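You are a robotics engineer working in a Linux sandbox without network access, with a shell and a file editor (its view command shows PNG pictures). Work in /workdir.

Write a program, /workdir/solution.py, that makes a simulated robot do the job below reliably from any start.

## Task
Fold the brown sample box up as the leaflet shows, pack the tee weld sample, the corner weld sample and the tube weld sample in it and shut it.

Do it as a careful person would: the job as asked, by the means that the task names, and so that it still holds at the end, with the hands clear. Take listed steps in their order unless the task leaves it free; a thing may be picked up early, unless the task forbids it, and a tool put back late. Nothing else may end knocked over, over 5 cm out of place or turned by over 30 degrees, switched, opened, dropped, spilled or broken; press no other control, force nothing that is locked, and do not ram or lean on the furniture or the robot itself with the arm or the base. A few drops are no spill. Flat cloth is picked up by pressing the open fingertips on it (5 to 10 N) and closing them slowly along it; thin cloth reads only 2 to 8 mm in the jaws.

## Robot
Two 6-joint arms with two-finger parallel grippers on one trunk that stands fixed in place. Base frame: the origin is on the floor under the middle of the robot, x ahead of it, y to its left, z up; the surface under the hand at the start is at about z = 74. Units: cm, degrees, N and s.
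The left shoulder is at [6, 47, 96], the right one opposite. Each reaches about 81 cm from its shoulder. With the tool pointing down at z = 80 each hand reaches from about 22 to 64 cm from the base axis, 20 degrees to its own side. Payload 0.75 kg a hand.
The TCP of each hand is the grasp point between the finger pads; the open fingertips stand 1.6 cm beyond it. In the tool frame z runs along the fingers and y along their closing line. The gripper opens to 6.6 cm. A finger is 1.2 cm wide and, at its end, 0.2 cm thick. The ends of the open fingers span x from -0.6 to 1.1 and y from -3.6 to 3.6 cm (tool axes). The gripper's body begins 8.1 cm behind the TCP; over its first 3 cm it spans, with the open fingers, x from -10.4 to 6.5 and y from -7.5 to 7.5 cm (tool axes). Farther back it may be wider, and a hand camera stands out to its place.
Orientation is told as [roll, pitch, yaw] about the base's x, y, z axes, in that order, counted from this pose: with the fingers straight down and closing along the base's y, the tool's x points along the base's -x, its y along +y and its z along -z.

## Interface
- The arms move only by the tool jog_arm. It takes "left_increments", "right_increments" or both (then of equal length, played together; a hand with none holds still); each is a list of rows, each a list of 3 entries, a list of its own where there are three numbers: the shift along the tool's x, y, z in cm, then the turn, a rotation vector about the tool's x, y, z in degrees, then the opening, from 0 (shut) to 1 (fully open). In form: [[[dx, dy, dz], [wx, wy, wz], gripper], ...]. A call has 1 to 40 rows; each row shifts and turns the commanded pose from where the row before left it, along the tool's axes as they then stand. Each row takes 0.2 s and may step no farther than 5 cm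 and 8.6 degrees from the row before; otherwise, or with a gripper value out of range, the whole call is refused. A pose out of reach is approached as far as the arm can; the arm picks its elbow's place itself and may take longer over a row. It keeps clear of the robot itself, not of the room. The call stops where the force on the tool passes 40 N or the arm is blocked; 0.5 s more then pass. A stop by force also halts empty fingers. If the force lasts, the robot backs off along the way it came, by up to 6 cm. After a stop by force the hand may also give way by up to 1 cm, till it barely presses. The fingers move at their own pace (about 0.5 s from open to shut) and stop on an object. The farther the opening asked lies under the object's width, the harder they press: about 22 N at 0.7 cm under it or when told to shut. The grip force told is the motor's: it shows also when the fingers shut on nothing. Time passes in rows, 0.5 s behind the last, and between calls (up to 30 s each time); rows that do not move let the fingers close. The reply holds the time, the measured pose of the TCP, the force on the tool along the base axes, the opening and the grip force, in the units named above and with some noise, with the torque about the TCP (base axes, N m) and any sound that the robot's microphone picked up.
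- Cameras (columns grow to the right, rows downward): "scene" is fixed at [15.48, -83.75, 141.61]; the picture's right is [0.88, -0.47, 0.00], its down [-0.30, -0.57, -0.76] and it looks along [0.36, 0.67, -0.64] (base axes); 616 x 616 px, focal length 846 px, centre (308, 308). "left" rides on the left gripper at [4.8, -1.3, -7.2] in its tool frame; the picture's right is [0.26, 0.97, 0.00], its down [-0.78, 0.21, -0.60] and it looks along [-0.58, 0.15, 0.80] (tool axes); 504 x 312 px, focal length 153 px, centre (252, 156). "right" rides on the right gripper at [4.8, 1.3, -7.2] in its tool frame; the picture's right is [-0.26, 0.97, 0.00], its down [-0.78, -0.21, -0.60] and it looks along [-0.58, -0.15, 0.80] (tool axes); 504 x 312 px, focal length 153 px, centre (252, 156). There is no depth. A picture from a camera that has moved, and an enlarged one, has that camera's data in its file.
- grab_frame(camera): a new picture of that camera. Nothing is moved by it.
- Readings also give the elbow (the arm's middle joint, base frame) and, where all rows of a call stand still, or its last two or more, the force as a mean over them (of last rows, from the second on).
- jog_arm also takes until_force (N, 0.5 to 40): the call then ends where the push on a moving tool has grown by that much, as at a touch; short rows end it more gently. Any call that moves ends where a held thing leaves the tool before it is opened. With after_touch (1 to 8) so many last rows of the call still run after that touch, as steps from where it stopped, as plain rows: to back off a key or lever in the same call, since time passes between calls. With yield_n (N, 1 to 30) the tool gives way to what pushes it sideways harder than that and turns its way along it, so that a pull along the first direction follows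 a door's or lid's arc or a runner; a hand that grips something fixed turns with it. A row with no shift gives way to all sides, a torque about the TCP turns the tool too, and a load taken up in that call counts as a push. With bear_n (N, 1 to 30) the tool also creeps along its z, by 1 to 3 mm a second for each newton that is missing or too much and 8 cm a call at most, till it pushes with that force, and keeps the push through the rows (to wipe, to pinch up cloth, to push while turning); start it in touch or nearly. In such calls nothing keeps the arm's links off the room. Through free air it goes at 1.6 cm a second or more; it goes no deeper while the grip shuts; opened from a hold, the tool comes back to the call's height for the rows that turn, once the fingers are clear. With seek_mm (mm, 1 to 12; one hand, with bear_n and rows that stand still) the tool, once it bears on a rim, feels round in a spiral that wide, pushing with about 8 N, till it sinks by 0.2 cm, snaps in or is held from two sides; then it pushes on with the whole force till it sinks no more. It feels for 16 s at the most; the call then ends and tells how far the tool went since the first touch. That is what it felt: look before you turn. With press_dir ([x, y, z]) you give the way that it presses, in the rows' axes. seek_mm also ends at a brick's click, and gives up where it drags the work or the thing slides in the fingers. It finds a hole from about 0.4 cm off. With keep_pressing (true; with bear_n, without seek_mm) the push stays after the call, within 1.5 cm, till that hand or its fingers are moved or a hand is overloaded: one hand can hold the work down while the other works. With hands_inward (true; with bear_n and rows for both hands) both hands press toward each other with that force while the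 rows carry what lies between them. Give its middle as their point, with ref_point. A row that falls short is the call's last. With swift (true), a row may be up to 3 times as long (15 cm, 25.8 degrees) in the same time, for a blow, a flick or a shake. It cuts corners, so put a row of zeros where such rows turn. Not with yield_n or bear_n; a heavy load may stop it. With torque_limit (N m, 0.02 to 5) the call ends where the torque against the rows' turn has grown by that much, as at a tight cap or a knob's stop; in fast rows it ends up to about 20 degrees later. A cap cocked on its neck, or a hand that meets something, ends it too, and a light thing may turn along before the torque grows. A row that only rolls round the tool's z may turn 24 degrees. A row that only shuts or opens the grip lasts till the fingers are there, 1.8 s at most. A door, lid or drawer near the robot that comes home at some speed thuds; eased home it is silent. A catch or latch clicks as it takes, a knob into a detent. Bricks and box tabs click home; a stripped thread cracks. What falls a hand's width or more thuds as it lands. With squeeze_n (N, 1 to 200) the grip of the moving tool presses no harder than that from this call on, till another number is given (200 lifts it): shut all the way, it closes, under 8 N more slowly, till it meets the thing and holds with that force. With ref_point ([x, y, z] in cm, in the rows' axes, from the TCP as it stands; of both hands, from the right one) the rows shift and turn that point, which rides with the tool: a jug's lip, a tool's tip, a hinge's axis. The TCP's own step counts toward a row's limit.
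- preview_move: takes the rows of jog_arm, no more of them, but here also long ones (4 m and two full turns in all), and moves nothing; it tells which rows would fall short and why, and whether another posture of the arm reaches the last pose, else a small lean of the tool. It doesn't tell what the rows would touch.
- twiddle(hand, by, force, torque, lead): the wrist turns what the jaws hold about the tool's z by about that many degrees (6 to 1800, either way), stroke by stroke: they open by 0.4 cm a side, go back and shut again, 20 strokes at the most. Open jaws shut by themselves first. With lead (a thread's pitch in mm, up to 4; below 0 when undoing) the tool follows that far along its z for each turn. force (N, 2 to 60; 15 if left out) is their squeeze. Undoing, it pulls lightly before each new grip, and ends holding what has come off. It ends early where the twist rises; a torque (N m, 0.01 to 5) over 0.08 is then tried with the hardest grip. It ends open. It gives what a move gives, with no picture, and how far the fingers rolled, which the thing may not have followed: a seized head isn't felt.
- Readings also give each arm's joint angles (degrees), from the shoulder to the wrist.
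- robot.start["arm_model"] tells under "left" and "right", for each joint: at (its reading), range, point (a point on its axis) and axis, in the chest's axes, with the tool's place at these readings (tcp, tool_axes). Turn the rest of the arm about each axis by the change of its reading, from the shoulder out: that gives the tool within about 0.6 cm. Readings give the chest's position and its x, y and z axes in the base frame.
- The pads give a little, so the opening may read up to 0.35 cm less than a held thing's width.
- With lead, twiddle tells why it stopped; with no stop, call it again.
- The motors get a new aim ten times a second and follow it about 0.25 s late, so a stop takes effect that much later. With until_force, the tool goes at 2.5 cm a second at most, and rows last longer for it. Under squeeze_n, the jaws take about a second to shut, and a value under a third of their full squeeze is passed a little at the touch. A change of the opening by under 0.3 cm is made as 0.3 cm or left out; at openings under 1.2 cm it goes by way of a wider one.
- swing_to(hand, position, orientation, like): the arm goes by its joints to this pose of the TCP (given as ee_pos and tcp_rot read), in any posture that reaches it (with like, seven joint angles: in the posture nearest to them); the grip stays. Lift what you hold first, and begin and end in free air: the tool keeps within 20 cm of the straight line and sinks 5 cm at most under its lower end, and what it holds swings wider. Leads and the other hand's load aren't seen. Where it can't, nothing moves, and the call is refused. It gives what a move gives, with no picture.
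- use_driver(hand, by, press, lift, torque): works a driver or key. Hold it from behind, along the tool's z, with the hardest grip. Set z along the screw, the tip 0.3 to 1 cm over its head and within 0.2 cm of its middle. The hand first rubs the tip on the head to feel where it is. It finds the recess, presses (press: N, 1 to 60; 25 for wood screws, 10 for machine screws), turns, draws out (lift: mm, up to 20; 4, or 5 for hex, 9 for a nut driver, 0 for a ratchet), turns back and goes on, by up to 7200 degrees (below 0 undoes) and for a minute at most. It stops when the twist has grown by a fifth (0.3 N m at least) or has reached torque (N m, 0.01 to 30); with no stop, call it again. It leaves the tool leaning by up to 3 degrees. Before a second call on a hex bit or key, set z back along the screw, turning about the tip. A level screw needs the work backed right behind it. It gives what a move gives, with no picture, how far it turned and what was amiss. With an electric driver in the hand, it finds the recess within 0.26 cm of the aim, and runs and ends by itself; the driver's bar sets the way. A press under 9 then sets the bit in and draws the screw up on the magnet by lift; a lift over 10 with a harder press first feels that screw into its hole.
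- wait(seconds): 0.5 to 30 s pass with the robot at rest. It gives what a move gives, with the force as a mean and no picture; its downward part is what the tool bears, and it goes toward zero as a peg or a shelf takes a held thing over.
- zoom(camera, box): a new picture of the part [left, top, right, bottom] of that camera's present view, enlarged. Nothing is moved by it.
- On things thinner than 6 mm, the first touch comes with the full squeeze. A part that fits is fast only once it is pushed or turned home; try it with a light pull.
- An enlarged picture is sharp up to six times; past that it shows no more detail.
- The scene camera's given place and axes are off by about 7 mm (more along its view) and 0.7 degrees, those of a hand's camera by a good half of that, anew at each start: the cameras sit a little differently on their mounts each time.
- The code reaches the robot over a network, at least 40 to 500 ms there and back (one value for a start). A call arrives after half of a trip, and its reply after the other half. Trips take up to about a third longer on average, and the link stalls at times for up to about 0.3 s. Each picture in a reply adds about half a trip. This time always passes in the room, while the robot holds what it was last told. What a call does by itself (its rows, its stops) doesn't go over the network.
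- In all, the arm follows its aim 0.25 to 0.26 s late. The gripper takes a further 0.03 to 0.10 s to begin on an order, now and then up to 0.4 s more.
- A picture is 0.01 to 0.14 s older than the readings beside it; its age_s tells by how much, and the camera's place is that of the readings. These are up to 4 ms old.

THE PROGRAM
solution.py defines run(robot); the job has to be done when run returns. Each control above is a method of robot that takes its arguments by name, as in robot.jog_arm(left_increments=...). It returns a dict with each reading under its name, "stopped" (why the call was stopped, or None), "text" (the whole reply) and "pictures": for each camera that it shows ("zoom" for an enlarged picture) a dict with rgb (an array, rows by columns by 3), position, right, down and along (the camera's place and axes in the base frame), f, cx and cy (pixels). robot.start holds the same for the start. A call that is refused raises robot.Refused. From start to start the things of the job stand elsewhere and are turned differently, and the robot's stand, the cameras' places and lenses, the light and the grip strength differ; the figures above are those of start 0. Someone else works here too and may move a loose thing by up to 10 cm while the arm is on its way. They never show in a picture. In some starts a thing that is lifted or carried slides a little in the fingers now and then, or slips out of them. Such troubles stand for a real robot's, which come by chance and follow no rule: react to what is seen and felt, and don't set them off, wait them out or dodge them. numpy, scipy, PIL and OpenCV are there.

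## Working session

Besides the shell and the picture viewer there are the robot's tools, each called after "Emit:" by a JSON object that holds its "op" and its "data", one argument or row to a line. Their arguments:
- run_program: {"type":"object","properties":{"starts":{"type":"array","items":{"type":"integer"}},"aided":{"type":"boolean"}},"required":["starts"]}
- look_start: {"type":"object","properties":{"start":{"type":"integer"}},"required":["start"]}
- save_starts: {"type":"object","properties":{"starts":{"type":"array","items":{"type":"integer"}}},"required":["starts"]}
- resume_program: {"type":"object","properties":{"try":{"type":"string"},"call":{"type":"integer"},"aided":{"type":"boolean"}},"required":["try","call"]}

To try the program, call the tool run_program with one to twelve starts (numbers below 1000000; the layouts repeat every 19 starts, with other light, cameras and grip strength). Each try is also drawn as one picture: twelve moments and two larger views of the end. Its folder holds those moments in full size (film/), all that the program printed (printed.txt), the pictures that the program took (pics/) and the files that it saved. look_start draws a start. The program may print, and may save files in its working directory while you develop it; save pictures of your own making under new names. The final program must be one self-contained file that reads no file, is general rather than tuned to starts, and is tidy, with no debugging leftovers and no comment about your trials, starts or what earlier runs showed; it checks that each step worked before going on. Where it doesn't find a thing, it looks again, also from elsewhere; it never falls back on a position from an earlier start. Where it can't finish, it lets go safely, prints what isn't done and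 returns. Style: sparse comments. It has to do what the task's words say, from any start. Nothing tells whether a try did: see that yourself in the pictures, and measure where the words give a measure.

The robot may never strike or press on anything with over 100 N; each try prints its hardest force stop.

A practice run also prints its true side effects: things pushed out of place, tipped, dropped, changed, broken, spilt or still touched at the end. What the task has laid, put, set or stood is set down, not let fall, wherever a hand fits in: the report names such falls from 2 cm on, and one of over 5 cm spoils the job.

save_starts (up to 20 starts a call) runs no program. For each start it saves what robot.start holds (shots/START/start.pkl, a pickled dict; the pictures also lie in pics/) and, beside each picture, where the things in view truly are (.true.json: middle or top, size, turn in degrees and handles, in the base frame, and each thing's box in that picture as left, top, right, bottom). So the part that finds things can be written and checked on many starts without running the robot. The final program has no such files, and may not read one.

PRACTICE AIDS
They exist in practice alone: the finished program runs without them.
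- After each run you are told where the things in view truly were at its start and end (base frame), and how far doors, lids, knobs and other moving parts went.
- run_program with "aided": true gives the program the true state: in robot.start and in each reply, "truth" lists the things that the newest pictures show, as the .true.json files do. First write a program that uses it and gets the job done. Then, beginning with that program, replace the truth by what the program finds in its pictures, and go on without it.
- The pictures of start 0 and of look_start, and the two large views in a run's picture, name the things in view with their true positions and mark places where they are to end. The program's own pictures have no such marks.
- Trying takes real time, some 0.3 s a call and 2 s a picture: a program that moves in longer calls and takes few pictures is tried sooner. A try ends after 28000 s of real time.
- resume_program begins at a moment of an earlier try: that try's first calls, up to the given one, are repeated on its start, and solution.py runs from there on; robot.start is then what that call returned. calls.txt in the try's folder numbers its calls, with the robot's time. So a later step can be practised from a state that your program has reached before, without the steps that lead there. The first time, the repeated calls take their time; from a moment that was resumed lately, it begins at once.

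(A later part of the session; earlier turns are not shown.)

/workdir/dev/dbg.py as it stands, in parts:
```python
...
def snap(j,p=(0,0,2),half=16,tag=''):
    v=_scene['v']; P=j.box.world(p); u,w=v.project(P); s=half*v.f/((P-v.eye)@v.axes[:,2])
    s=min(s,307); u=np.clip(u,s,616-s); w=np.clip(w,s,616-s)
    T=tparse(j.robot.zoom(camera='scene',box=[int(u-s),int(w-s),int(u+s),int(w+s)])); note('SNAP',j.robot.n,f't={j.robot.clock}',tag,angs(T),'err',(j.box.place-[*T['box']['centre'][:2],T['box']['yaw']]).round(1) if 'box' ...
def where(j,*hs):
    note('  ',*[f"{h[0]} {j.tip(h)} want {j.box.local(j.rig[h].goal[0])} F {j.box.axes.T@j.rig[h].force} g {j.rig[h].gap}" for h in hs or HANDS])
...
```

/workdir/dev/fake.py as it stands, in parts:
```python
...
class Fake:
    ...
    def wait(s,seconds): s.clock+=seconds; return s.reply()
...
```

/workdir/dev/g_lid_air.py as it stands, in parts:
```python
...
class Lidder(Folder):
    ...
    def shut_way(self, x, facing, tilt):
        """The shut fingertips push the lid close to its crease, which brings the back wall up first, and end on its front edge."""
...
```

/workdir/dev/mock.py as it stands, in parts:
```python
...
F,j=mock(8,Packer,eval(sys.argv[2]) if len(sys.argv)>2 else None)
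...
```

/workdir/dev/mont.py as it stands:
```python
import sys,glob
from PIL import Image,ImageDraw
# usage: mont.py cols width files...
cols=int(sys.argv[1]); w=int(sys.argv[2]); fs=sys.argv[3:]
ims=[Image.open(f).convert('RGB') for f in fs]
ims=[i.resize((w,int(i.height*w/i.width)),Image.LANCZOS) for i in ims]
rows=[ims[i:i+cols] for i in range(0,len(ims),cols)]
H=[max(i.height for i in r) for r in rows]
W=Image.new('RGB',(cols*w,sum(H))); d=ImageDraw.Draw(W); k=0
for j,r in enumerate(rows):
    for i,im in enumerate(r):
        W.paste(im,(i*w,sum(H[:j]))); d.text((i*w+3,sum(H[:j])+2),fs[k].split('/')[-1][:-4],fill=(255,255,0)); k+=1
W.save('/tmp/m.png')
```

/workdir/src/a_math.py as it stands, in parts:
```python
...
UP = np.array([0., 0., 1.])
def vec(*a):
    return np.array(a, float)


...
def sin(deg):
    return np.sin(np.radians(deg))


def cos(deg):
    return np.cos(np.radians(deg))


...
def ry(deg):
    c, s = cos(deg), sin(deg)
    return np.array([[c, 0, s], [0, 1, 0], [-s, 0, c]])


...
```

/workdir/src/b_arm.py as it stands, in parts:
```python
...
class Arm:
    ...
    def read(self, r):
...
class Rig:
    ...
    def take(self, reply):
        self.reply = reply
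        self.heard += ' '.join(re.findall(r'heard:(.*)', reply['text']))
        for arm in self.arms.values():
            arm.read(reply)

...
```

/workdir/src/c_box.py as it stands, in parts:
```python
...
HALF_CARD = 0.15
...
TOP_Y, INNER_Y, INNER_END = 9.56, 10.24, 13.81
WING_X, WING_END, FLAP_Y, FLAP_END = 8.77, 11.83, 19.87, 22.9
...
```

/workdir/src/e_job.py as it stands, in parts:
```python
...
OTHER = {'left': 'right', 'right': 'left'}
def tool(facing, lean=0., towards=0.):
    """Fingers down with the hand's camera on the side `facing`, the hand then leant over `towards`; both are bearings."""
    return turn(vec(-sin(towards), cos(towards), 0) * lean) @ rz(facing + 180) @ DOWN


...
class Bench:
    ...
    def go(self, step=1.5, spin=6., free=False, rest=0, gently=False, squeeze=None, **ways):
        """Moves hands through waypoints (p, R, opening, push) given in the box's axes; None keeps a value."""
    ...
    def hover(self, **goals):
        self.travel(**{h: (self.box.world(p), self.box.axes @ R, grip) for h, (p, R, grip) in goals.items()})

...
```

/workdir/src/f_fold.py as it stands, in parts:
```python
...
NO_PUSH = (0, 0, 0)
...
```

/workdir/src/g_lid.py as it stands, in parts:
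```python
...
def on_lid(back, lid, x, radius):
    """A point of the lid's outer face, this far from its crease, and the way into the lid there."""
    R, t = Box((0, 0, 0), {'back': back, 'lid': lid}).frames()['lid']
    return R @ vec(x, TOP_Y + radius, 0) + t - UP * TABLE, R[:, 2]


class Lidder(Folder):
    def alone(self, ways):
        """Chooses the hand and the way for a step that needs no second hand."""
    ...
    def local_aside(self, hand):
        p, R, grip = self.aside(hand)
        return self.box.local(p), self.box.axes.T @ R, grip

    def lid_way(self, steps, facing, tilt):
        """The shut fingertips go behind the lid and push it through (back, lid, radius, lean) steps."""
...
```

```bash
cd /workdir; cat src/g_lid.py src/h_pack.py; cat dev/dbg.py dev/f3.py dev/mk.sh dev/mock.py
```

```text
# ---------------------------------------------------------------- the lid

def on_lid(back, lid, x, radius):
    """A point of the lid's outer face, this far from its crease, and the way into the lid there."""
    R, t = Box((0, 0, 0), {'back': back, 'lid': lid}).frames()['lid']
    return R @ vec(x, TOP_Y + radius, 0) + t - UP * TABLE, R[:, 2]


class Lidder(Folder):
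    def alone(self, ways):
        """Chooses the hand and the way for a step that needs no second hand."""
        score, hand, i = max((min(margin, 3) - cost if margin > 0 else -99, h, i) for h in HANDS for i, (way, cost) in enumerate(ways)
                             for margin in [self.postures(h, way)[1]])
        if score == -99:
            raise Trouble('neither hand can get at the box')
        note('share', hand, i, score)
        return hand, i

    def tilt_way(self, tilts, target, s, flip, lean):
        """The jaws hold a side and turn the tray about the back wall's crease; then they slide the box to the target."""
        pivot, R = vec(0, WALL_Y, HALF_CARD), tool(90 * flip, lean, -90)
        angles = np.concatenate([np.linspace(a, b, 5) for a, b in zip(tilts, tilts[1:])])
        way = [(pivot + rx(-a) @ (vec(s * SIDE_X, 3, 1.6) - pivot) + UP * 0.1, rx(-a) @ R, 0, NO_PUSH) for a in angles]
        p, R = way[-1][:2]
        change = np.r_[target[:2] - self.box.place[:2], wrap(target[2] - self.box.place[2])]
        boxes = [Box(self.box.place + change * t) for t in np.linspace(0.2, 1, 5)]
        return way + [(self.box.local(box.world(p)), self.box.axes.T @ box.axes @ R, 0, NO_PUSH) for box in boxes]

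    def tilt(self, tilts, target):
        tilts = [self.box.angles['base'], *tilts]
        kinds = list(product((1, -1), (1, -1), (40, 35, 30, 20)))
        hand, i = self.alone([(self.tilt_way(tilts, target, *k), abs(k[2] - 35) / 20) for k in kinds])
        p, R = self.tilt_way(tilts, target, *kinds[i])[0][:2]
        clear = UP * 7 + vec(0, 1, 0) * sin(tilts[0])
        self.let_go()
        self.travel(**{OTHER[hand]: self.aside(OTHER[hand])})
        self.hover(**{hand: (p + clear, R, 0.45)})
        self.relook([hand])
        way = self.tilt_way(tilts, target, *kinds[i])
        self.go(**{hand: (p, R, 0.45)}, free=True)
        self.go(**{hand: way[0]}, rest=4)
        self.go(**{hand: way[1:5]}, spin=4, rest=50 * (tilts[1] > 80))
        snap(self, (0, 8, 5), 15, 'peak'); where(self, hand)
        self.go(**{hand: way[5:]}, step=1.2, spin=4, rest=2)
        self.box = Box(target, {**self.box.angles, 'base': tilts[-1], 'back': 0 if tilts[-1] else 46})
        self.go(**{hand: (None, None, 0.45)}, rest=3)
        self.go(**{hand: (self.tip(hand) + UP * 8,)})
        self.relook(HANDS, {'base': 10} if tilts[-1] else {'back': 10, 'lid': 5})
        snap(self, (0, 8, 5), 15, 'rest')

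    def bend_way(self, name, skew, flip, first, peak):
        """The jaws take a wing or the flap from its edge and turn it about its crease."""
        L, t = Box((0, 0, 0), self.box.angles).frames()['lid']
        crease = L @ (vec(0, FLAP_Y, HALF_CARD) if name == 'flap' else vec(name[1] * WING_X, 15.7, HALF_CARD)) + t - UP * TABLE
        out, inner = L @ PANELS[name].away, L[:, 2]
        along = L[:, 0] if name == 'flap' else L[:, 1]

        def point(a, back, low, grip):
            radial, normal = out * cos(a) + inner * sin(a), inner * cos(a) - out * sin(a)
            R = axes(-radial * cos(skew) - along * sin(skew), normal * flip)
            return crease + 1.2 * radial - low * inner - back * R[:, 2], R, grip, NO_PUSH

        rest = 0.6 * (peak - 15)
        return ([point(first, 5, 1, 1), point(first, 0, 1, 1), point(first, 0, 1, 0.2), point(first, 0, 0.5, 0)]
                + [point(a, 0, 0.5, 0) for a in (*np.linspace(first, peak, 5)[1:], (peak + rest) / 2, rest)]
                + [point(rest, 0, 0.5, 0.6), point(rest, 5, 0.5, 0.6)])

    def bend(self, name):
        skews, peaks = ((0, 20, -20, 40, -40), (85, 70)) if name == 'flap' else ((20, 30, 42, 55), (105, 85, 70))
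        kinds = list(product(skews, (1, -1), (35, 45, 55), peaks))
        ways = [(self.bend_way(name, *k), (peaks[0] - k[3]) / 60 + (k[2] - 35) / 30 + abs(k[0]) / 100) for k in kinds]
        hand, i, hold = self.share(ways, self.tip_holds([(0, 0.5), (4, 0.5), (-4, 0.5)], -90))
        note(kinds[i])
        self.set_up(hand, ways[i][0][0][:3], hold, {'back': 8, 'lid': 3})
        way = self.bend_way(name, *kinds[i])
        self.go(**{hand: way[:2]}, free=True)
        snap(self, (0, 12, 5), 13, 'at'); where(self)
        self.go(**{hand: way[2:4]}, rest=2)
        snap(self, (0, 12, 5), 13, 'shut'); where(self)
        self.go(**{hand: way[4:8]})
        snap(self, (0, 12, 5), 13, 'peak'); where(self)
        self.go(**{hand: way[8:]})
        self.box = self.box.bent({name: 0.6 * (kinds[i][3] - 25)})
        self.relook(HANDS, {name: 15, 'back': 8, 'lid': 3})
        snap(self, (0, 12, 5), 13, 'rest')

    def rock(self, plane, lean, gap, push):
        """The inner fingertip stands on the lid, and the hand leans over it by this much."""
        return plane.finger(-3.8, 0.1 + plane.floor + 0.2 * sin(lean), -lean, gap, push, outer=False)

    def crease_way(self, plane, press):
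        return [self.rock(plane, lean, gap, (-inward, -press)) for lean, gap, inward in (
            (4, SPAN, 0), (9, 5.9, 1), (17, 5, 2), (24, 4.2, 2), (27, 3.3, 2), (26, 2.6, 2), (22, 2, 2), (15, 1.6, 2), (7, 1.5, 1))]

    def crease(self, name, press=17, hold=10):
        origin, outward = ((0, FLAP_Y), 90) if name == 'flap' else ((name[1] * WING_X, 15.7), 90 - 90 * name[1])
        planes = [Plane(origin, outward, flip, tilt) for flip in (1, -1) for tilt in (0, 10, -10, 20, -20, 30, -30)]
        hand, i = self.alone([(self.crease_way(p, press)[::2], abs(p.tilt) / 25) for p in planes])
        plane, arm = planes[i], self.rig[hand]
        way = self.crease_way(plane, press)
        pivot, raised = vec(0, WALL_Y, 0), self.box.angles['back']
        down = [(pivot + rx(a) @ (way[0][0] - pivot), *way[0][1:3]) for a in np.linspace(raised + 25, 5, 5)]
        self.let_go()
        self.hover(**{hand: down[0], OTHER[hand]: self.local_aside(OTHER[hand])})
        state = lambda tag: note('   ', tag, 'outer', plane.outer(self.box, arm), 'mid', self.tip(hand), 'gap', arm.gap, self.rig.reply[hand + '_grip_force'],
                                 'lean', np.degrees(np.arcsin(arm.pose()[1][2, 1])))
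        self.relook([hand], {'base': 5} if raised < 5 else {'back': 5})
        self.go(**{hand: down[1:]}, step=1)
        self.go(**{hand: [way[0][:3], way[0]]}, step=0.5)
        self.box = self.box.bent({'back': 0, 'base': self.box.angles['base'] + raised})
        state('down'); snap(self, (*plane.origin[:2], 2), 10, 'down')
        self.go(**{hand: way[1:5]}, step=0.4, spin=3)
        state('up'); snap(self, (*plane.origin[:2], 2), 10, 'up')
        self.go(**{hand: way[5:]}, step=0.3, spin=3, rest=hold)
        state('flat'); snap(self, (*plane.origin[:2], 2), 10, 'peak')
        self.go(**{hand: [self.rock(plane, 12, 1.6, (0, -3)), self.rock(plane, 22, 3.5, (0, -3)), self.rock(plane, 15, 6, (0, 0)), (self.rock(plane, 15, 6, (0, 0))[0] + UP * 6,)]})
        self.box = self.box.bent({name: 95})
        self.relook([hand], {name: 12, 'base': 5})
        snap(self, (*plane.origin[:2], 2), 10, 'rest')

    def lower_way(self, x, facing, lean, towards):
        pivot, R = vec(0, WALL_Y, 0), tool(facing, lean, towards)
        way = [pivot + rx(-a) @ (vec(x, 1.5, 0.4 + lowest(R)) - pivot) for a in np.linspace(self.box.angles['base'] + 15, 0, 4)]
        return [(p, R, 0, NO_PUSH) for p in (way[0] + vec(0, 2, 6), *way, way[-1] + UP * 7)]

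    def lower(self):
        """Tips the tray back onto its base."""
        kinds = list(product((0, -4, 4), range(0, 360, 45), (10, 20), (45, 90, 135)))
        hand, i = self.alone([(self.lower_way(*k)[1::2], abs(k[2] - 10) / 30 + abs(k[0]) / 20 + abs(sin(k[1])) * 0.3) for k in kinds])
        way = self.lower_way(*kinds[i])
        self.hover(**{hand: way[0][:3], OTHER[hand]: self.local_aside(OTHER[hand])})
        self.go(**{hand: way[1:]}, step=1)
        self.box = self.box.bent({'base': 0, 'back': self.box.angles['base']})
        self.relook(HANDS, {'back': 8, 'lid': 3})
        snap(self, (0, 8, 5), 15, 'lowered')

    def carry_way(self, target, x, flip, lean):
        p, R = vec(x, -5.3, 1.6), tool(90 * flip - 90, lean, 0)
        change = np.r_[target[:2] - self.box.place[:2], wrap(target[2] - self.box.place[2])]
        boxes = [Box(self.box.place + change * t) for t in np.linspace(0, 1, 6)]
        return [(self.box.local(box.world(p)), self.box.axes.T @ box.axes @ R, 0, NO_PUSH) for box in boxes]

    def carry(self, target):
        """Slides the box to a place by its front wall."""
        kinds = list(product((0, -4, 4), (1, -1), (0, 15, -15, 30, -30)))
        hand, i = self.alone([(self.carry_way(target, *k), abs(k[0]) / 10 + abs(k[2]) / 40) for k in kinds])
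        p, R = self.carry_way(target, *kinds[i])[0][:2]
        self.let_go()
        self.hover(**{hand: (p + UP * 6, R, 0.5), OTHER[hand]: self.local_aside(OTHER[hand])})
        self.relook([hand])
        self.go(**{hand: [(p, R, 0.5), (None, None, 0)]}, rest=3, step=1)
        self.go(**{hand: self.carry_way(target, *kinds[i])}, step=1, spin=4, rest=2)
        self.box = Box(target, self.box.angles)
        self.go(**{hand: [(None, None, 0.5), (), (), (p + UP * 7,)]})
        self.relook(HANDS)
        snap(self, tag='carried')

    def local_aside(self, hand):
        p, R, grip = self.aside(hand)
        return self.box.local(p), self.box.axes.T @ R, grip

    def lid_way(self, steps, facing, tilt):
        """The shut fingertips go behind the lid and push it through (back, lid, radius, lean) steps."""
        behind = on_lid(self.box.angles['back'], self.box.angles['lid'], 0, FLAP_Y - TOP_Y)[0]
        R = tool(facing, 22, 90) @ ry(tilt)
        way = [(behind + vec(0, 3.5, 4), R, 0, NO_PUSH), (behind + vec(0, 3.5, -1.5), R, 0, NO_PUSH)]
        for back, lid, radius, lean in steps:
            p, inward = on_lid(back, lid, 0, radius)
            way.append((p - inward * 0.2, tool(facing, lean, 90) @ ry(tilt), 0, inward * 14 / radius))
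        return way

    def break_lid(self):
        """Bends the lid's crease for the first time, which takes more force than the box would stand unheld."""
        steps = ((65, 4, 8, 22), (85, 8, 8, 22), (90, 22, 8, 22), (90, 38, 8.3, 20), (90, 50, 8.5, 18))
        kinds = list(product((0, 180), (0, 15, -15, 30, -30)))
        hand, i, hold = self.share([(self.lid_way(steps, *k), abs(k[1]) / 40) for k in kinds], self.wall_holds(), {'back': 90, 'lid': 50})
        self.set_up(hand, self.lid_way(steps, *kinds[i])[0][:3], hold, {'back': 5, 'lid': 3})
        way = self.lid_way(steps, *kinds[i])
        self.go(**{hand: way[1:]}, step=0.7, rest=3)
        snap(self, (0, 0, 5), 13, 'broken'); where(self)
        self.go(**{hand: [(p + UP * 0.7, R, 0, NO_PUSH) for p, R, _, _ in way[-2:1:-1]] + [(way[2][0] + vec(0, 2, 7),)]})
        self.box = self.box.bent({'back': 47, 'lid': 22})
        self.let_go()
        self.relook(HANDS, {'back': 6, 'lid': 8})
        snap(self, (0, 0, 5), 13, 'rest')

    def shut(self):
        steps = ((62, 30, 8.5, 22), (74, 38, 8.5, 20), (86, 47, 8.5, 18), (89, 58, 8.7, 14), (87, 70, 8.8, 8), (85, 82, 8.8, 5), (90, 90, 9.2, 5))
        kinds = list(product((0, 180), (0, 15, -15, 30, -30)))
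        hand, i = self.alone([(self.lid_way(steps, *k), abs(k[1]) / 40) for k in kinds])
        way = self.lid_way(steps, *kinds[i])
        self.hover(**{hand: way[0][:3], OTHER[hand]: self.local_aside(OTHER[hand])})
        self.rig.heard = ''
        for k, part in enumerate([way[1:4], way[4:5], way[5:6], way[6:7], way[7:8], way[8:]]):
            self.go(**{hand: part}, step=0.6, rest=1)
            snap(self, (0, 0, 5), 13, k); where(self, hand)
        for force in (6, 12, 20, 28):
            self.go(**{hand: (None, None, None, (0, 0, -force))}, rest=5)
            snap(self, (0, 0, 5), 13, force); where(self, hand)
            if 'click' in self.rig.heard:
                break
        self.go(**{hand: [(None, None, None, NO_PUSH), (way[-1][0] + UP * 12,)]})
        for _ in range(3):
            snap(self, (0, 0, 5), 13, 'after')
            self.rig.take(self.robot.wait(seconds=10))
# ---------------------------------------------------------------- the samples

GRASPS = {'tee': (0, 2.4), 'corner': (1.45, 2.4), 'tube': (0, 4.8)}


class Packer(Lidder):
    def grasp(self, name, place, turned, tilt, lean=0):
        """The hand on a sample that stands at a place; the jaws take its upright part."""
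        A = rz(place[2])
        return vec(*place[:2], TABLE + 0.85 + 0.5 * abs(sin(tilt))) + A[:, 1] * GRASPS[name][0], A @ tool(turned, lean, 90) @ ry(tilt)

    def margin_at(self, hand, p, R, grip):
        arm = self.rig[hand]
        q = arm.solve(p, R)
        return -9 if arm.ease(q) < 0 else min(arm.ease(q) / 4, self.room(arm.bodies(q, grip)))

    def pack(self, name, place, slot):
        opening, best = GRASPS[name][1] / SPAN, (0,)
        for hand, turned, tilt, lean in product(HANDS, range(0, 360, 90 if name == 'tube' else 180), (0, 10, -10, 20, -20, 30, -30, 40, -40), (0, 10, -10)):
            here = self.grasp(name, place, turned, tilt, lean)
            first = min(self.margin_at(hand, here[0] + UP * z, here[1], opening) for z in (0, 6))
            for yaw in range(90, 450, 90 if name == 'tube' else 180) if first > 0 else ():
                there = self.grasp(name, (*self.box.world((slot, 0.3, 0))[:2], self.box.place[2] + yaw), turned, tilt)
                least = min(first, *(self.margin_at(hand, there[0] + UP * z, there[1], opening) for z in (0, 7)))
                if least > 0:
                    best = max(best, (9 + min(least, 3) - abs(tilt) / 15 - abs(lean) / 8, hand, here, there), key=lambda b: b[0])
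        if len(best) == 1:
            raise Trouble('no hand can reach the %s sample' % name)
        _, hand, (p, R), (P, Q) = best
        note('pack', name, hand, best[0])
        self.travel(**{hand: (p + UP * 6, R, opening), OTHER[hand]: self.aside(OTHER[hand])})
        self.view(hand)
        self.rig.move({hand: [(p,)]}, free=True)
        self.rig.move({hand: [(None, None, 0)]}, rest=2)
        note('gap', self.rig[hand].gap)
        self.travel(**{hand: (P + UP * 7, Q, 0)})
        self.view(hand)
        self.rig.move({hand: [(P + UP * 1.5,)]}, free=True)
        self.rig.move({hand: [(P + UP * 0.2,)]}, step=0.5)
        self.rig.move({hand: [(None, None, opening * 0.8), (), (P + UP * 7,)]})
        snap(self, (0, 0, 2), 12, name)
import pickle, base64, zlib
np.set_printoptions(precision=2,suppress=True,linewidth=200)
_log=open('log.txt','w')
def note(*a):
    _log.write(' '.join(str(round(float(x),2)) if isinstance(x,(float,np.floating)) else str(x) for x in a)+'\n'); _log.flush()
def tparse(r):
    t=r.get('truth',[]); t=t['things'] if isinstance(t,dict) else t
    return {x['name'].replace('brown sample box ','').replace('brown sample box','box'):x for x in t}
SHORT={'left side':'ls','right side':'rs','left front ear':'lfe','right front ear':'rfe','left back ear':'lbe','right back ear':'rbe','front wall':'fw','wall top':'wt','inner wall':'iw','back wall':'bw','lid':'lid','left lid wing':'lw','right lid wing':'rw','lid flap':'fl'}
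def angs(T): return ' '.join(f"{s}={T[k]['now']:.0f}" for k,s in SHORT.items() if k in T and abs(T[k]['now'])>.5)+(f" box={T['box']['centre'][:2]}{T['box']['yaw']:.0f}"+(f" TILT {T['box']['tilt']}" if T['box']['tilt'] else '') if 'box' in T else '')
class Spy:
    def __init__(s,robot,n=0): s._r=robot; s.n=n; s.start=robot.start; s.Refused=robot.Refused; s.clock=0
    def __getattr__(s,k):
        f=getattr(s._r,k)
        def g(**kw):
            r=f(**kw); s.n+=1; s.clock=r.get('clock',s.clock)
            for l in r['text'].split('\n'):
                if any(w in l.lower() for w in ('click','thud','sound','heard','crack')): note('  SOUND',l[:150])
            if k=='jog_arm':
                for l in r['text'].split('\n'):
                    if any(w in l for w in ('short','clear','reach','block','itself')): note('  TEXT',l[:300])
            return r
        return g
_scene={}
def snap(j,p=(0,0,2),half=16,tag=''):
    v=_scene['v']; P=j.box.world(p); u,w=v.project(P); s=half*v.f/((P-v.eye)@v.axes[:,2])
    s=min(s,307); u=np.clip(u,s,616-s); w=np.clip(w,s,616-s)
    T=tparse(j.robot.zoom(camera='scene',box=[int(u-s),int(w-s),int(u+s),int(w+s)])); note('SNAP',j.robot.n,f't={j.robot.clock}',tag,angs(T),'err',(j.box.place-[*T['box']['centre'][:2],T['box']['yaw']]).round(1) if 'box' in T else ''); return T
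def where(j,*hs):
    note('  ',*[f"{h[0]} {j.tip(h)} want {j.box.local(j.rig[h].goal[0])} F {j.box.axes.T@j.rig[h].force} g {j.rig[h].gap}" for h in hs or HANDS])
def _plain(o):
    if isinstance(o,dict): return {k:_plain(v) for k,v in o.items()}
    if isinstance(o,list): return [_plain(v) for v in o]
    if isinstance(o,tuple): return tuple(_plain(v) for v in o)
    if type(o).__name__ in ('Box','Arm','Sample','Hold'): return ('@',type(o).__name__,_plain(o.__dict__))
    return o
def _rich(o):
    if isinstance(o,dict): return {k:_rich(v) for k,v in o.items()}
    if isinstance(o,list): return [_rich(v) for v in o]
    if isinstance(o,tuple) and len(o)==3 and isinstance(o[0],str) and o[0]=='@':
        x=globals()[o[1]].__new__(globals()[o[1]]); x.__dict__.update(_rich(o[2])); return x
    if isinstance(o,tuple): return tuple(_rich(v) for v in o)
    return o
def save(j,name):
    d={k:v for k,v in j.__dict__.items() if k not in('robot','rig','sightings')}
    pickle.dump(dict(job=_plain(d),arms=_plain(j.rig.arms),n=j.robot.n,scene=_scene['pic']),open(f'ck_{name}.pkl','wb')); note('CHECKPOINT',name,'call',j.robot.n,'t',j.robot.clock)
def begin(robot,cls):
    if STATE is None:
        j=cls(Spy(robot)); _scene['pic']={**robot.start['pictures']['scene'],'rgb':np.zeros((4,4,3),np.uint8)}
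    else:
        d=pickle.loads(zlib.decompress(base64.b64decode(STATE))); j=cls.__new__(cls); j.__dict__.update(_rich(d['job'])); j.robot=Spy(robot,d['n'])
        j.rig=Rig.__new__(Rig); j.rig.robot=j.robot; j.rig.arms=_rich(d['arms']); j.rig.heard=''; j.rig.take(robot.start); _scene['pic']=d['scene']
    for k in ('anchor','holding'): j.__dict__.setdefault(k,None)
    for a in j.rig.arms.values():
        for k,v in dict(finger=0,drift=np.zeros(6)).items(): a.__dict__.setdefault(k,v)
    _scene['v']=View(_scene['pic'])
    return j
JOB=Packer
def guard(f):
    def run(robot):
        j=begin(robot,JOB)
        try: f(j)
        except Trouble as e:
            note('TROUBLE',e); snap(j); where(j)
        except Exception:
            import traceback; note(traceback.format_exc()[-700:])
    return run
@guard
def run(j):
    j.break_lid(); save(j,'broken')
    j.shut()
#!/bin/sh
# mk.sh FILE [checkpoint.pkl]
cd /workdir; cat src/*.py dev/dbg.py "$1" > solution.py
python3 - "$2" >> solution.py <<'EOP'
import sys,base64,zlib,pickle
if sys.argv[1]:
    b=open(sys.argv[1],'rb').read(); print('STATE=%r'%base64.b64encode(zlib.compress(b)).decode()); print('resume at call',pickle.loads(b)['n'],file=sys.stderr)
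else: print('STATE=None')
EOP
python3 -m py_compile solution.py
exec(open('/workdir/dev/u6.py').read().split("if __name__")[0])
def angs(*a): return ''
def tparse(*a): return ''
def save(j,n): F.report(n)
def guard(f): return f
_n=note
def note(*a):
    if isinstance(a[0],str) and a[0] in ('share',): _n(*a)
F,j=mock(8,Packer,eval(sys.argv[2]) if len(sys.argv)>2 else None)
exec(open(sys.argv[1]).read()); run(j)
```

```bash
cd /workdir; cat dev/u6.py dev/fake.py dev/lib.py dev/f1.py dev/w4.py; ls runs/069_start8 runs/069_start8/pics | tail -30
```

```text
exec(open('/workdir/dev/lib.py').read()); exec(open('/workdir/dev/fake.py').read())
LF=pickle.load(open('/workdir/dev/leaflets.pkl','rb'))
def snap(*a,**k): pass
def where(*a): pass
def mock(n,cls,place=None):
    F=Fake(start(n)); j=cls(F); T=truth_of(n)['box']; j.box=Box(place or [*T['centre'][:2],T['yaw']]); j.leaflet=LF[n]
    j.view=lambda h:None; j.relook=lambda *a,**k:None; j.rig.settle=lambda *a:None
    for a in j.rig.arms.values(): a.give=lambda q,f:np.zeros(6)
    j.press_home=lambda *a,**k:None
    return F,j
if __name__=='__main__':
    F,j=mock(int(sys.argv[1]),Folder,eval(sys.argv[2]) if len(sys.argv)>2 else None)
    for k,*a in (('side',1),('side',-1),('ear',-1,1),('ear',-1,-1),('ear',1,1),('ear',1,-1),('raise_front',),('roll_front',)):
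        t=time.time(); getattr(j,k)(*a); F.report(f'{k}{a} {time.time()-t:.1f}')
# kinematic stand-in for the robot: checks paths offline
class Fake:
    class Refused(Exception): pass
    def __init__(s,S):
        s.start=S; s.arms={h:Arm(h,S) for h in HANDS}; s.cmd={h:a.told for h,a in s.arms.items()}; s.q={h:a.q for h,a in s.arms.items()}; s.g={h:1. for h in HANDS}; s.clock=0; s.log=[]
    def reply(s):
        r=dict(s.start,clock=round(s.clock,1),stopped=None,text='')
        for h,a in s.arms.items():
            p,R=s.cmd[h]; q=s.q[h]; k=-a.side
            r[h+'_ee_pos']=list(p); r[h+'_tcp_rot']=Rotation.from_matrix(R@DOWN.T).as_euler('xyz',degrees=True); r[h+'_joint angles']=[k*q[0],q[1],0,q[2],k*q[3],q[4],k*q[5]]; r[h+'_finger_gap']=6.6*s.g[h]; r[h+'_grip_force']=0
        return r
    def jog_arm(s,**kw):
        rows={h:kw[h+'_increments'] for h in HANDS if h+'_increments' in kw}; n=len(next(iter(rows.values()))); assert all(len(r)==n for r in rows.values()) and 0<n<=40
        for i in range(n):
            for h in rows:
                d,w,g=rows[h][i]; k=3 if kw.get('swift') else 1; assert np.linalg.norm(d)<=5*k and np.linalg.norm(w)<=8.6*k and 0<=g<=1,(d,w,g)
                p,R=s.cmd[h]; s.cmd[h]=(p+R@d,R@turn(w)); s.g[h]=g; a=s.arms[h]; q=a.ik(s.cmd[h][0]+s.cmd[h][1]@TIP,s.cmd[h][1],s.q[h]); assert q is not None; s.q[h]=q
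            B={h:s.arms[h].balls(s.q[h],s.g[h]) for h in HANDS}
            s.log.append((s.clock+.2*i,apart(*B.values()),*[s.arms[h].ease(s.q[h]) for h in HANDS],*[(B[h][6:,2]-B[h][6:,3]).min()-74 for h in HANDS]))
        s.clock+=.2*n+.7; return s.reply()
    def grab_frame(s,camera): return s.reply()
    def zoom(s,**k): return s.reply()
    def wait(s,seconds): s.clock+=seconds; return s.reply()
    def report(s,tag=''):
        if s.log: L=np.array(s.log); print(f'{tag:14s} t={s.clock:.0f} apart/easeL/easeR/lowL/lowR',L.min(0)[1:].round(1)); s.log=[]
import sys,os,glob,pickle,json
def note(*a): print(*a)
for _f in sorted(glob.glob('/workdir/src/*.py')): exec(compile(open(_f).read().replace('angle > 155','angle > 955'),_f,'exec'))
np.set_printoptions(precision=2,suppress=True,linewidth=200)
def start(n): return pickle.load(open(f'/workdir/shots/{n}/start.pkl','rb'))
def newest(): return max(glob.glob('/workdir/runs/*'),key=os.path.getmtime)
import time
def truth_of(n):
    t=json.load(open(f'/workdir/shots/{n}/pics/000_scene.true.json'))['things']
    for k in ('left','right'): t+=json.load(open(f'/workdir/shots/{n}/pics/000_{k}.true.json'))['things']
    return {x['name'].replace('brown sample box ','').replace('brown sample box','box'):x for x in t}
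def draw(v,box,k=1):
    im=cv2.resize(v.rgb.astype(np.uint8),None,fx=k,fy=k,interpolation=cv2.INTER_CUBIC)
    i,f,uv,n=v.outline(box.frames()); off,ok=v.edges(uv,n,2)
    for u,o,g in zip(uv,off,ok): cv2.circle(im,(int(u[0]*k),int(u[1]*k)),1,(0,255,0) if g and abs(o)<1.2 else (255,0,0),-1)
    return im
def sheet(ims,cols,w=None,path='/tmp/m.png'):
    if w: ims=[cv2.resize(i,(w,int(i.shape[0]*w/i.shape[1])),interpolation=cv2.INTER_AREA) for i in ims]
    H=max(i.shape[0] for i in ims);W=max(i.shape[1] for i in ims); out=np.zeros((H*((len(ims)+cols-1)//cols),W*cols,3),np.uint8)
    for k,i in enumerate(ims): out[k//cols*H:k//cols*H+i.shape[0],k%cols*W:k%cols*W+i.shape[1]]=i
    cv2.imwrite(path,out[...,::-1])
def run(robot):
    j=begin(robot,Folder); S=robot.start
    V=[View(S['pictures']['scene'])]+[View(S['pictures'][h],j.rig[h]) for h in HANDS]
    j.box=j.find_blank(V); note(j.box.place)
    for v in V: j.sight(v,j.box)
    j.leaflet=find_leaflet(V)
    j.survey(); note(j.box.place); snap(j); save(j,'survey')
    j.side(1); save(j,'side1'); j.side(-1); save(j,'sides')
    j.ear(-1,1); j.ear(-1,-1); j.ear(1,1); j.ear(1,-1); snap(j); save(j,'ears')
exec(open('/workdir/dev/u6.py').read().split("if __name__")[0])
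F,j=mock(int(sys.argv[1]),Lidder,(36,-12,-20))
A={k: 90 for k in ('front', 'top', 'inner', ('side', 1), ('side', -1), ('front ear', 1), ('front ear', -1),('back ear',1),('back ear',-1))}
def note(*a): pass
def one(ways): return max(j.postures(h,w)[1] for h in HANDS for w in ways)
def bend(name):
    skews, peaks = ((0, 20, -20, 40, -40), (70,)) if name == 'flap' else ((20, 30, 42, 55), (85,))
    kinds = list(product(skews, (1, -1), (35, 45), peaks))
    try: j.share([(j.bend_way(name, *k),0) for k in kinds], j.tip_holds([(0, 0.5), (4, 0.5), (-4, 0.5)], -90)); return j.margin
    except Trouble: return -1
def crease(name):
    origin, outward = ((0, FLAP_Y), 90) if name == 'flap' else ((name[1] * WING_X, 15.7), 90 - 90 * name[1])
    return one([j.crease_way(Plane(origin, outward, flip, tilt),14)[::2] for flip in (1, -1) for tilt in (0, 10, -10, 20, -20)])
def tilt():
    return one([j.tilt_way([0,94],j.box.place,*k)[:5] for k in product((1, -1), (1, -1), (40, 35, 30, 20))])
N=(('wing',1),('wing',-1),'flap')
f=lambda v:'.' if v<0 else str(int(min(v,9)))
for yaw in eval(sys.argv[2]):
  print('yaw',yaw)
  for x in (30,34,38):
    row=[]
    for y in (-14,-8,-2,4):
        j.box=Box((x,y,yaw),{**A,'back':44}); row.append('(%2.0f,%3.0f)'%(x,y)+f(tilt())+' '+''.join(f(bend(n)) for n in N)+' '+''.join(f(crease(n)) for n in N))
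    print(*row,sep='   ',flush=True)
448_zoom.json
448_zoom.png
452_zoom.json
452_zoom.png
454_zoom.json
454_zoom.png
456_zoom.json
456_zoom.png
458_zoom.json
458_zoom.png
460_zoom.json
460_zoom.png
462_zoom.json
462_zoom.png
464_zoom.json
464_zoom.png
466_zoom.json
466_zoom.png
468_zoom.json
468_zoom.png
470_zoom.json
470_zoom.png
472_zoom.json
472_zoom.png
474_zoom.json
474_zoom.png
477_zoom.json
477_zoom.png
479_zoom.json
479_zoom.png
```

View /workdir/start0/pics/000_scene.png

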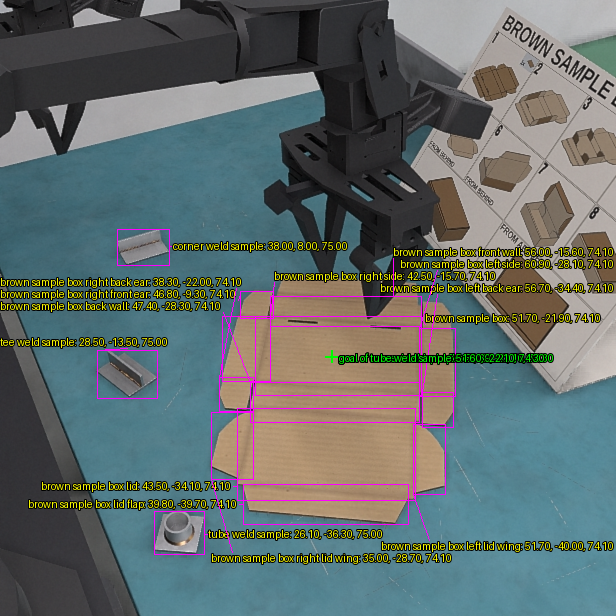

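```bash
cd /workdir
python3 - <<'E'
s=open('src/g_lid.py').read()
i=s.index('    def lid_way(')
s=s[:i]+'''    def shut_way(self, facing, tilt):
        """The slanted side of the shut fingers draws the lid's top corner over, bearing down on it; then their tips press it home."""
        def corner(back, lid, lean, beyond, clear=0.):
            p = on_lid(back, lid, 0, FLAP_Y - TOP_Y + HALF_CARD)[0]
            return (p - vec(0, sin(lean), cos(lean)) * beyond + vec(0, cos(lean), -sin(lean)) * (0.3 + 0.28 * beyond + clear),
                    tool(facing, lean, 90) @ ry(tilt), 0, NO_PUSH)

        def face(back, lid, lean, radius):
            p, inward = on_lid(back, lid, 0, radius)
            return p - inward * 0.2, tool(facing, lean, 90) @ ry(tilt), 0, -2 * UP

        back, lid = self.box.angles['back'], self.box.angles['lid']
        return [corner(back, lid, 20, -4, 2), corner(back, lid, 20, 1.5, 2), corner(60, lid + 3, 16, 1.5), corner(80, lid + 6, 2, 1.5),
                corner(91, 12, -12, 1.8), corner(91, 26, -20, 2.4), corner(91, 40, -20, 2.8),
                face(90, 52, -18, 7.7), face(89, 62, -14, 7.7), face(87, 72, -10, 7.7), face(87, 82, -8, 7.9), face(90, 90, -5, 8.2)]

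    def shut(self):
        kinds = list(product((0, 180), (0, 15, -15, 30, -30)))
        hand, i = self.alone([(self.shut_way(*k), abs(k[1]) / 40) for k in kinds])
        way = self.shut_way(*kinds[i])
        self.hover(**{hand: way[0][:3], OTHER[hand]: self.local_aside(OTHER[hand])})
        self.rig.heard = ''
        for k, part in enumerate([way[1:4]] + way[4:]):
            self.go(**{hand: part}, step=0.6, spin=4, rest=1)
            snap(self, (0, 0, 5), 13, k); where(self, hand)
        for force in (6, 12, 20):
            self.go(**{hand: (None, None, None, (0, 0, -force))}, rest=5)
            snap(self, (0, 0, 5), 13, force); where(self, hand)
            if 'click' in self.rig.heard:
                break
        self.go(**{hand: [(None, None, None, NO_PUSH), (way[-1][0] + UP * 12,)]})
        for _ in range(3):
            snap(self, (0, 0, 5), 13, 'after')
            self.rig.take(self.robot.wait(seconds=10))
'''
open('src/g_lid.py','w').write(s)
E
cat > dev/f3.py <<'E'
@guard
def run(j):
    j.shut()
E
cat /tmp/pre2.py; cat /tmp/pre2.py dev/f3.py > /tmp/x.py; python3 dev/mock.py /tmp/x.py "(34,-2,-33)"; dev/mk.sh dev/f3.py runs/069_start8/ck_packed.pkl
```

```text
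j.box=j.box.bent({k: 90 for k in ('front', 'top', 'inner', ('side', 1), ('side', -1), ('front ear', 1), ('front ear', -1),('back ear',1),('back ear',-1))}).bent({'back':42,'flap':100,('wing',1):100,('wing',-1):100})
share left 7 2.625resume at call 393
```

Emit:
{"op": "resume_program", "data": {
  "try": "069_start8",
  "call": 393,
  "aided": true
}}

```text
start 8: the program ran to its end; ended at 701 s after 32 calls; force stops 0; side effects: none; picture: runs/070_start8/film.png
truly, at the start (base frame, cm): brown sample box middle [36.2, -3.8, 74.1], turned -35.0 degrees; tee weld sample middle [39.6, 24.8, 75.0], turned -35.0 degrees; brown sample box inside top [36.3, -3.6, 74.3], turned -35.0 degrees; corner weld sample middle [23.7, 20.0, 75.0], turned 99.0 degrees; tube weld sample middle [62.7, -18.0, 75.0], turned 59.0 degrees; brown sample box right front ear middle [40.7, -16.5, 74.1], turned to -0.0 degrees (shut 90.0, open 0.0); brown sample box right side middle [45.2, -10.2, 74.1], turned to 0.0 degrees (shut 90.0, open 0.0); brown sample box wall top middle [30.4, -11.8, 74.1], turned to -0.0 degrees (shut 90.0, open 0.0); brown sample box front wall middle [31.7, -10.0, 74.1], turned to -0.0 degrees (shut 90.0, open 0.0); brown sample box inner wall middle [29.1, -13.7, 74.1], turned to -0.0 degrees (shut 90.0, open 0.0); brown sample box right back ear middle [49.6, -4.0, 74.1], turned to 0.0 degrees (shut 90.0, open 0.0); brown sample box left lid wing middle [36.6, 14.3, 74.1], turned to 0.0 degrees (shut 90.0, open 0.0); brown sample box left back ear middle [31.5, 8.8, 74.1], turned to 0.0 degrees (shut 90.0, open 0.0); brown sample box back wall middle [40.6, 2.5, 74.1], turned to -0.0 degrees (shut 90.0, open 0.0); brown sample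 box left front ear middle [22.6, -3.7, 74.1], turned to -0.0 degrees (shut 90.0, open 0.0); brown sample box left side middle [27.1, 2.7, 74.1], turned to 0.0 degrees (shut 90.0, open 0.0)
truly, at the end (base frame, cm): brown sample box middle [33.9, -2.1, 74.1], turned -35.0 degrees; tee weld sample middle [30.2, 1.1, 75.3], turned 55.0 degrees; brown sample box inside top [34.0, -2.0, 74.3], turned -35.0 degrees; corner weld sample middle [34.1, -1.6, 75.3], turned 56.0 degrees; tube weld sample middle [38.4, -4.2, 75.3], turned -32.0 degrees; brown sample box lid flap middle [36.0, 1.0, 86.3], turned to 103.1 degrees (shut 90.0, open 0.0); brown sample box lid middle [37.6, 3.3, 82.2], turned to 54.9 degrees (shut 90.0, open 0.0); brown sample box wall top middle [30.8, -6.5, 78.1], turned to 79.9 degrees (shut 90.0, open 0.0); brown sample box right lid wing middle [43.8, -2.7, 82.0], turned to 100.4 degrees (shut 90.0, open 0.0); brown sample box left lid wing middle [29.8, 7.0, 82.0], turned to 96.8 degrees (shut 90.0, open 0.0); brown sample box inner wall middle [31.0, -6.2, 76.3], turned to 98.8 degrees (shut 90.0, open 0.0); brown sample box front wall middle [30.6, -6.8, 76.1], turned to 89.3 degrees (shut 90.0, open 0.0); brown sample box right front ear middle [36.3, -10.3, 76.0], turned to 89.5 degrees (shut 90.0, open 0.0); brown sample box right side middle [41.4, -7.3, 76.1], turned to 91.4 degrees (shut 90.0, open 0.0); brown sample box left side middle [26.4, 3.1, 76.1], turned to 89.6 degrees (shut 90.0, open 0.0); brown sample box back wall middle [37.8, 3.6, 75.7], turned to 51.9 degrees (shut 90.0, open 0.0)
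truly, parts that move: brown sample box right front ear turns from 90 (shut) to 0 (open) degrees: -0 at the start, -0 to 89.5 on the way, 89.5 at the end; brown sample box right side turns from 90 (shut) to 0 (open) degrees: 0 at the start, 0 to 91.4 on the way, 91.4 at the end; brown sample box wall top turns from 90 (shut) to 0 (open) degrees: -0 at the start, -0 to 80.3 on the way, 79.9 at the end; brown sample box front wall turns from 90 (shut) to 0 (open) degrees: -0 at the start, -0 to 89.5 on the way, 89.3 at the end; brown sample box inner wall turns from 90 (shut) to 0 (open) degrees: -0 at the start, -0 to 100.3 on the way, 98.8 at the end; brown sample box right back ear turns from 90 (shut) to 0 (open) degrees: 0 at the start, 0 to 91.2 on the way, 91 at the end; brown sample box left lid wing turns from 90 (shut) to 0 (open) degrees: 0 at the start, 0 to 97.1 on the way, 96.8 at the end; brown sample box left back ear turns from 90 (shut) to 0 (open) degrees: 0 at the start, 0 to 90.2 on the way, 90.2 at the end
```

```bash
cd /workdir; d=$(ls -dt runs/* | head -1); cat $d/log.txt | sed -E 's/(ls|rs|lfe|rfe|lbe|rbe|fw|wt|iw)=[0-9]+ //g'; python3 dev/mont.py 5 380 $(ls $d/pics/*zoom.png | tail -15)
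```

```text
share left 7 2.62
SNAP 396 t=644.5 0 bw=79 lid=5 lw=97 rw=100 fl=103 box=[34.0, -1.9]-35 err [ 0.  -0.3  2.1]
   l [ 0.3   8.   13.13] want [-0.    7.47 12.93] F [-11.18   6.22   1.3 ] g 0.0
SNAP 398 t=646.6 1 bw=91 lid=9 lw=97 rw=100 fl=103 box=[34.0, -1.9]-35 err [ 0.  -0.3  2.1]
   l [ 0.37  4.79 13.16] want [ 0.    4.54 12.69] F [-13.07   8.22   2.  ] g 0.0
SNAP 400 t=648.4 2 bw=91 lid=25 lw=97 rw=100 fl=103 box=[34.0, -1.9]-35 err [ 0.  -0.3  2.1]
   l [ 0.36  2.78 12.03] want [-0.    2.7  11.52] F [-11.3   7.7   2.1] g 0.0
SNAP 402 t=650.4 3 bw=91 lid=40 lw=97 rw=100 fl=103 box=[34.0, -1.9]-35 err [ 0.  -0.3  2.1]
   l [ 0.42  1.   10.05] want [-0.    0.81  9.79] F [-14.37  12.26   1.1 ] g 0.0
SNAP 404 t=652.0 4 bw=91 lid=48 lw=97 rw=100 fl=103 box=[34.0, -2.1]-35 err [ 0.  -0.1  2.1]
   l [ 0.33 -0.01  9.05] want [-0.   -0.2   9.08] F [-8.99  8.    3.5 ] g 0.0
SNAP 406 t=653.5 5 bw=91 lid=56 lw=97 rw=100 fl=103 box=[33.9, -2.1]-35 err [ 0.1 -0.1  2.1]
   l [ 0.16 -0.59  8.19] want [ 0.   -0.85  8.1 ] F [ 14.15 -10.26  -1.2 ] g 0.0
SNAP 408 t=654.9 6 bw=91 lid=65 lw=97 rw=100 fl=103 box=[33.9, -2.1]-35 err [ 0.1 -0.1  2.1]
   l [ 0.18 -1.06  7.29] want [-0.   -1.21  7.14] F [13.21 -9.91 -0.6 ] g 0.0
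SNAP 410 t=656.5 7 bw=91 lid=78 lw=97 rw=100 fl=103 box=[33.9, -2.1]-35 err [ 0.1 -0.1  2.1]
   l [ 0.12 -1.59  5.75] want [ 0.   -1.83  5.91] F [ 1.41 -0.52  4.8 ] g 0.0
SNAP 412 t=658.2 8 bw=91 lid=91 lw=97 rw=100 fl=103 box=[33.9, -2.2]-35 err [0.1 0.  2.1]
   l [ 0.18 -2.07  4.19] want [-0.   -2.55  4.41] F [ 1.54 -1.27  4.5 ] g 0.0
SNAP 414 t=660.4 6 bw=91 lid=92 lw=97 rw=100 fl=103 box=[33.9, -2.1]-35 err [ 0.1 -0.1  2.1]
   l [-0.13 -2.19  4.07] want [-0.   -2.55  4.41] F [ 7.81 -4.71 -1.1 ] g 0.0
SNAP 416 t=662.6 12 bw=91 lid=94 lw=97 rw=100 fl=104 box=[33.9, -2.1]-35 err [ 0.1 -0.1  2.1]
   l [-0.45 -2.38  3.84] want [-0.   -2.55  4.41] F [ 2.23 -1.06 13.3 ] g 0.0
SNAP 418 t=665.0 20 bw=91 lid=94 lw=97 rw=100 fl=105 box=[33.9, -2.1]-35 err [ 0.1 -0.1  2.1]
   l [-0.46 -2.37  3.81] want [-0.   -2.55  4.41] F [ 9.14 -2.9  21.6 ] g 0.0
SNAP 420 t=668.9 after bw=52 lid=55 lw=97 rw=100 fl=103 box=[33.9, -2.1]-35 err [ 0.1 -0.1  2.1]
SNAP 422 t=679.7 after bw=52 lid=55 lw=97 rw=100 fl=103 box=[33.9, -2.1]-35 err [ 0.1 -0.1  2.1]
SNAP 424 t=690.5 after bw=52 lid=55 lw=97 rw=100 fl=103 box=[33.9, -2.1]-35 err [ 0.1 -0.1  2.1]
```

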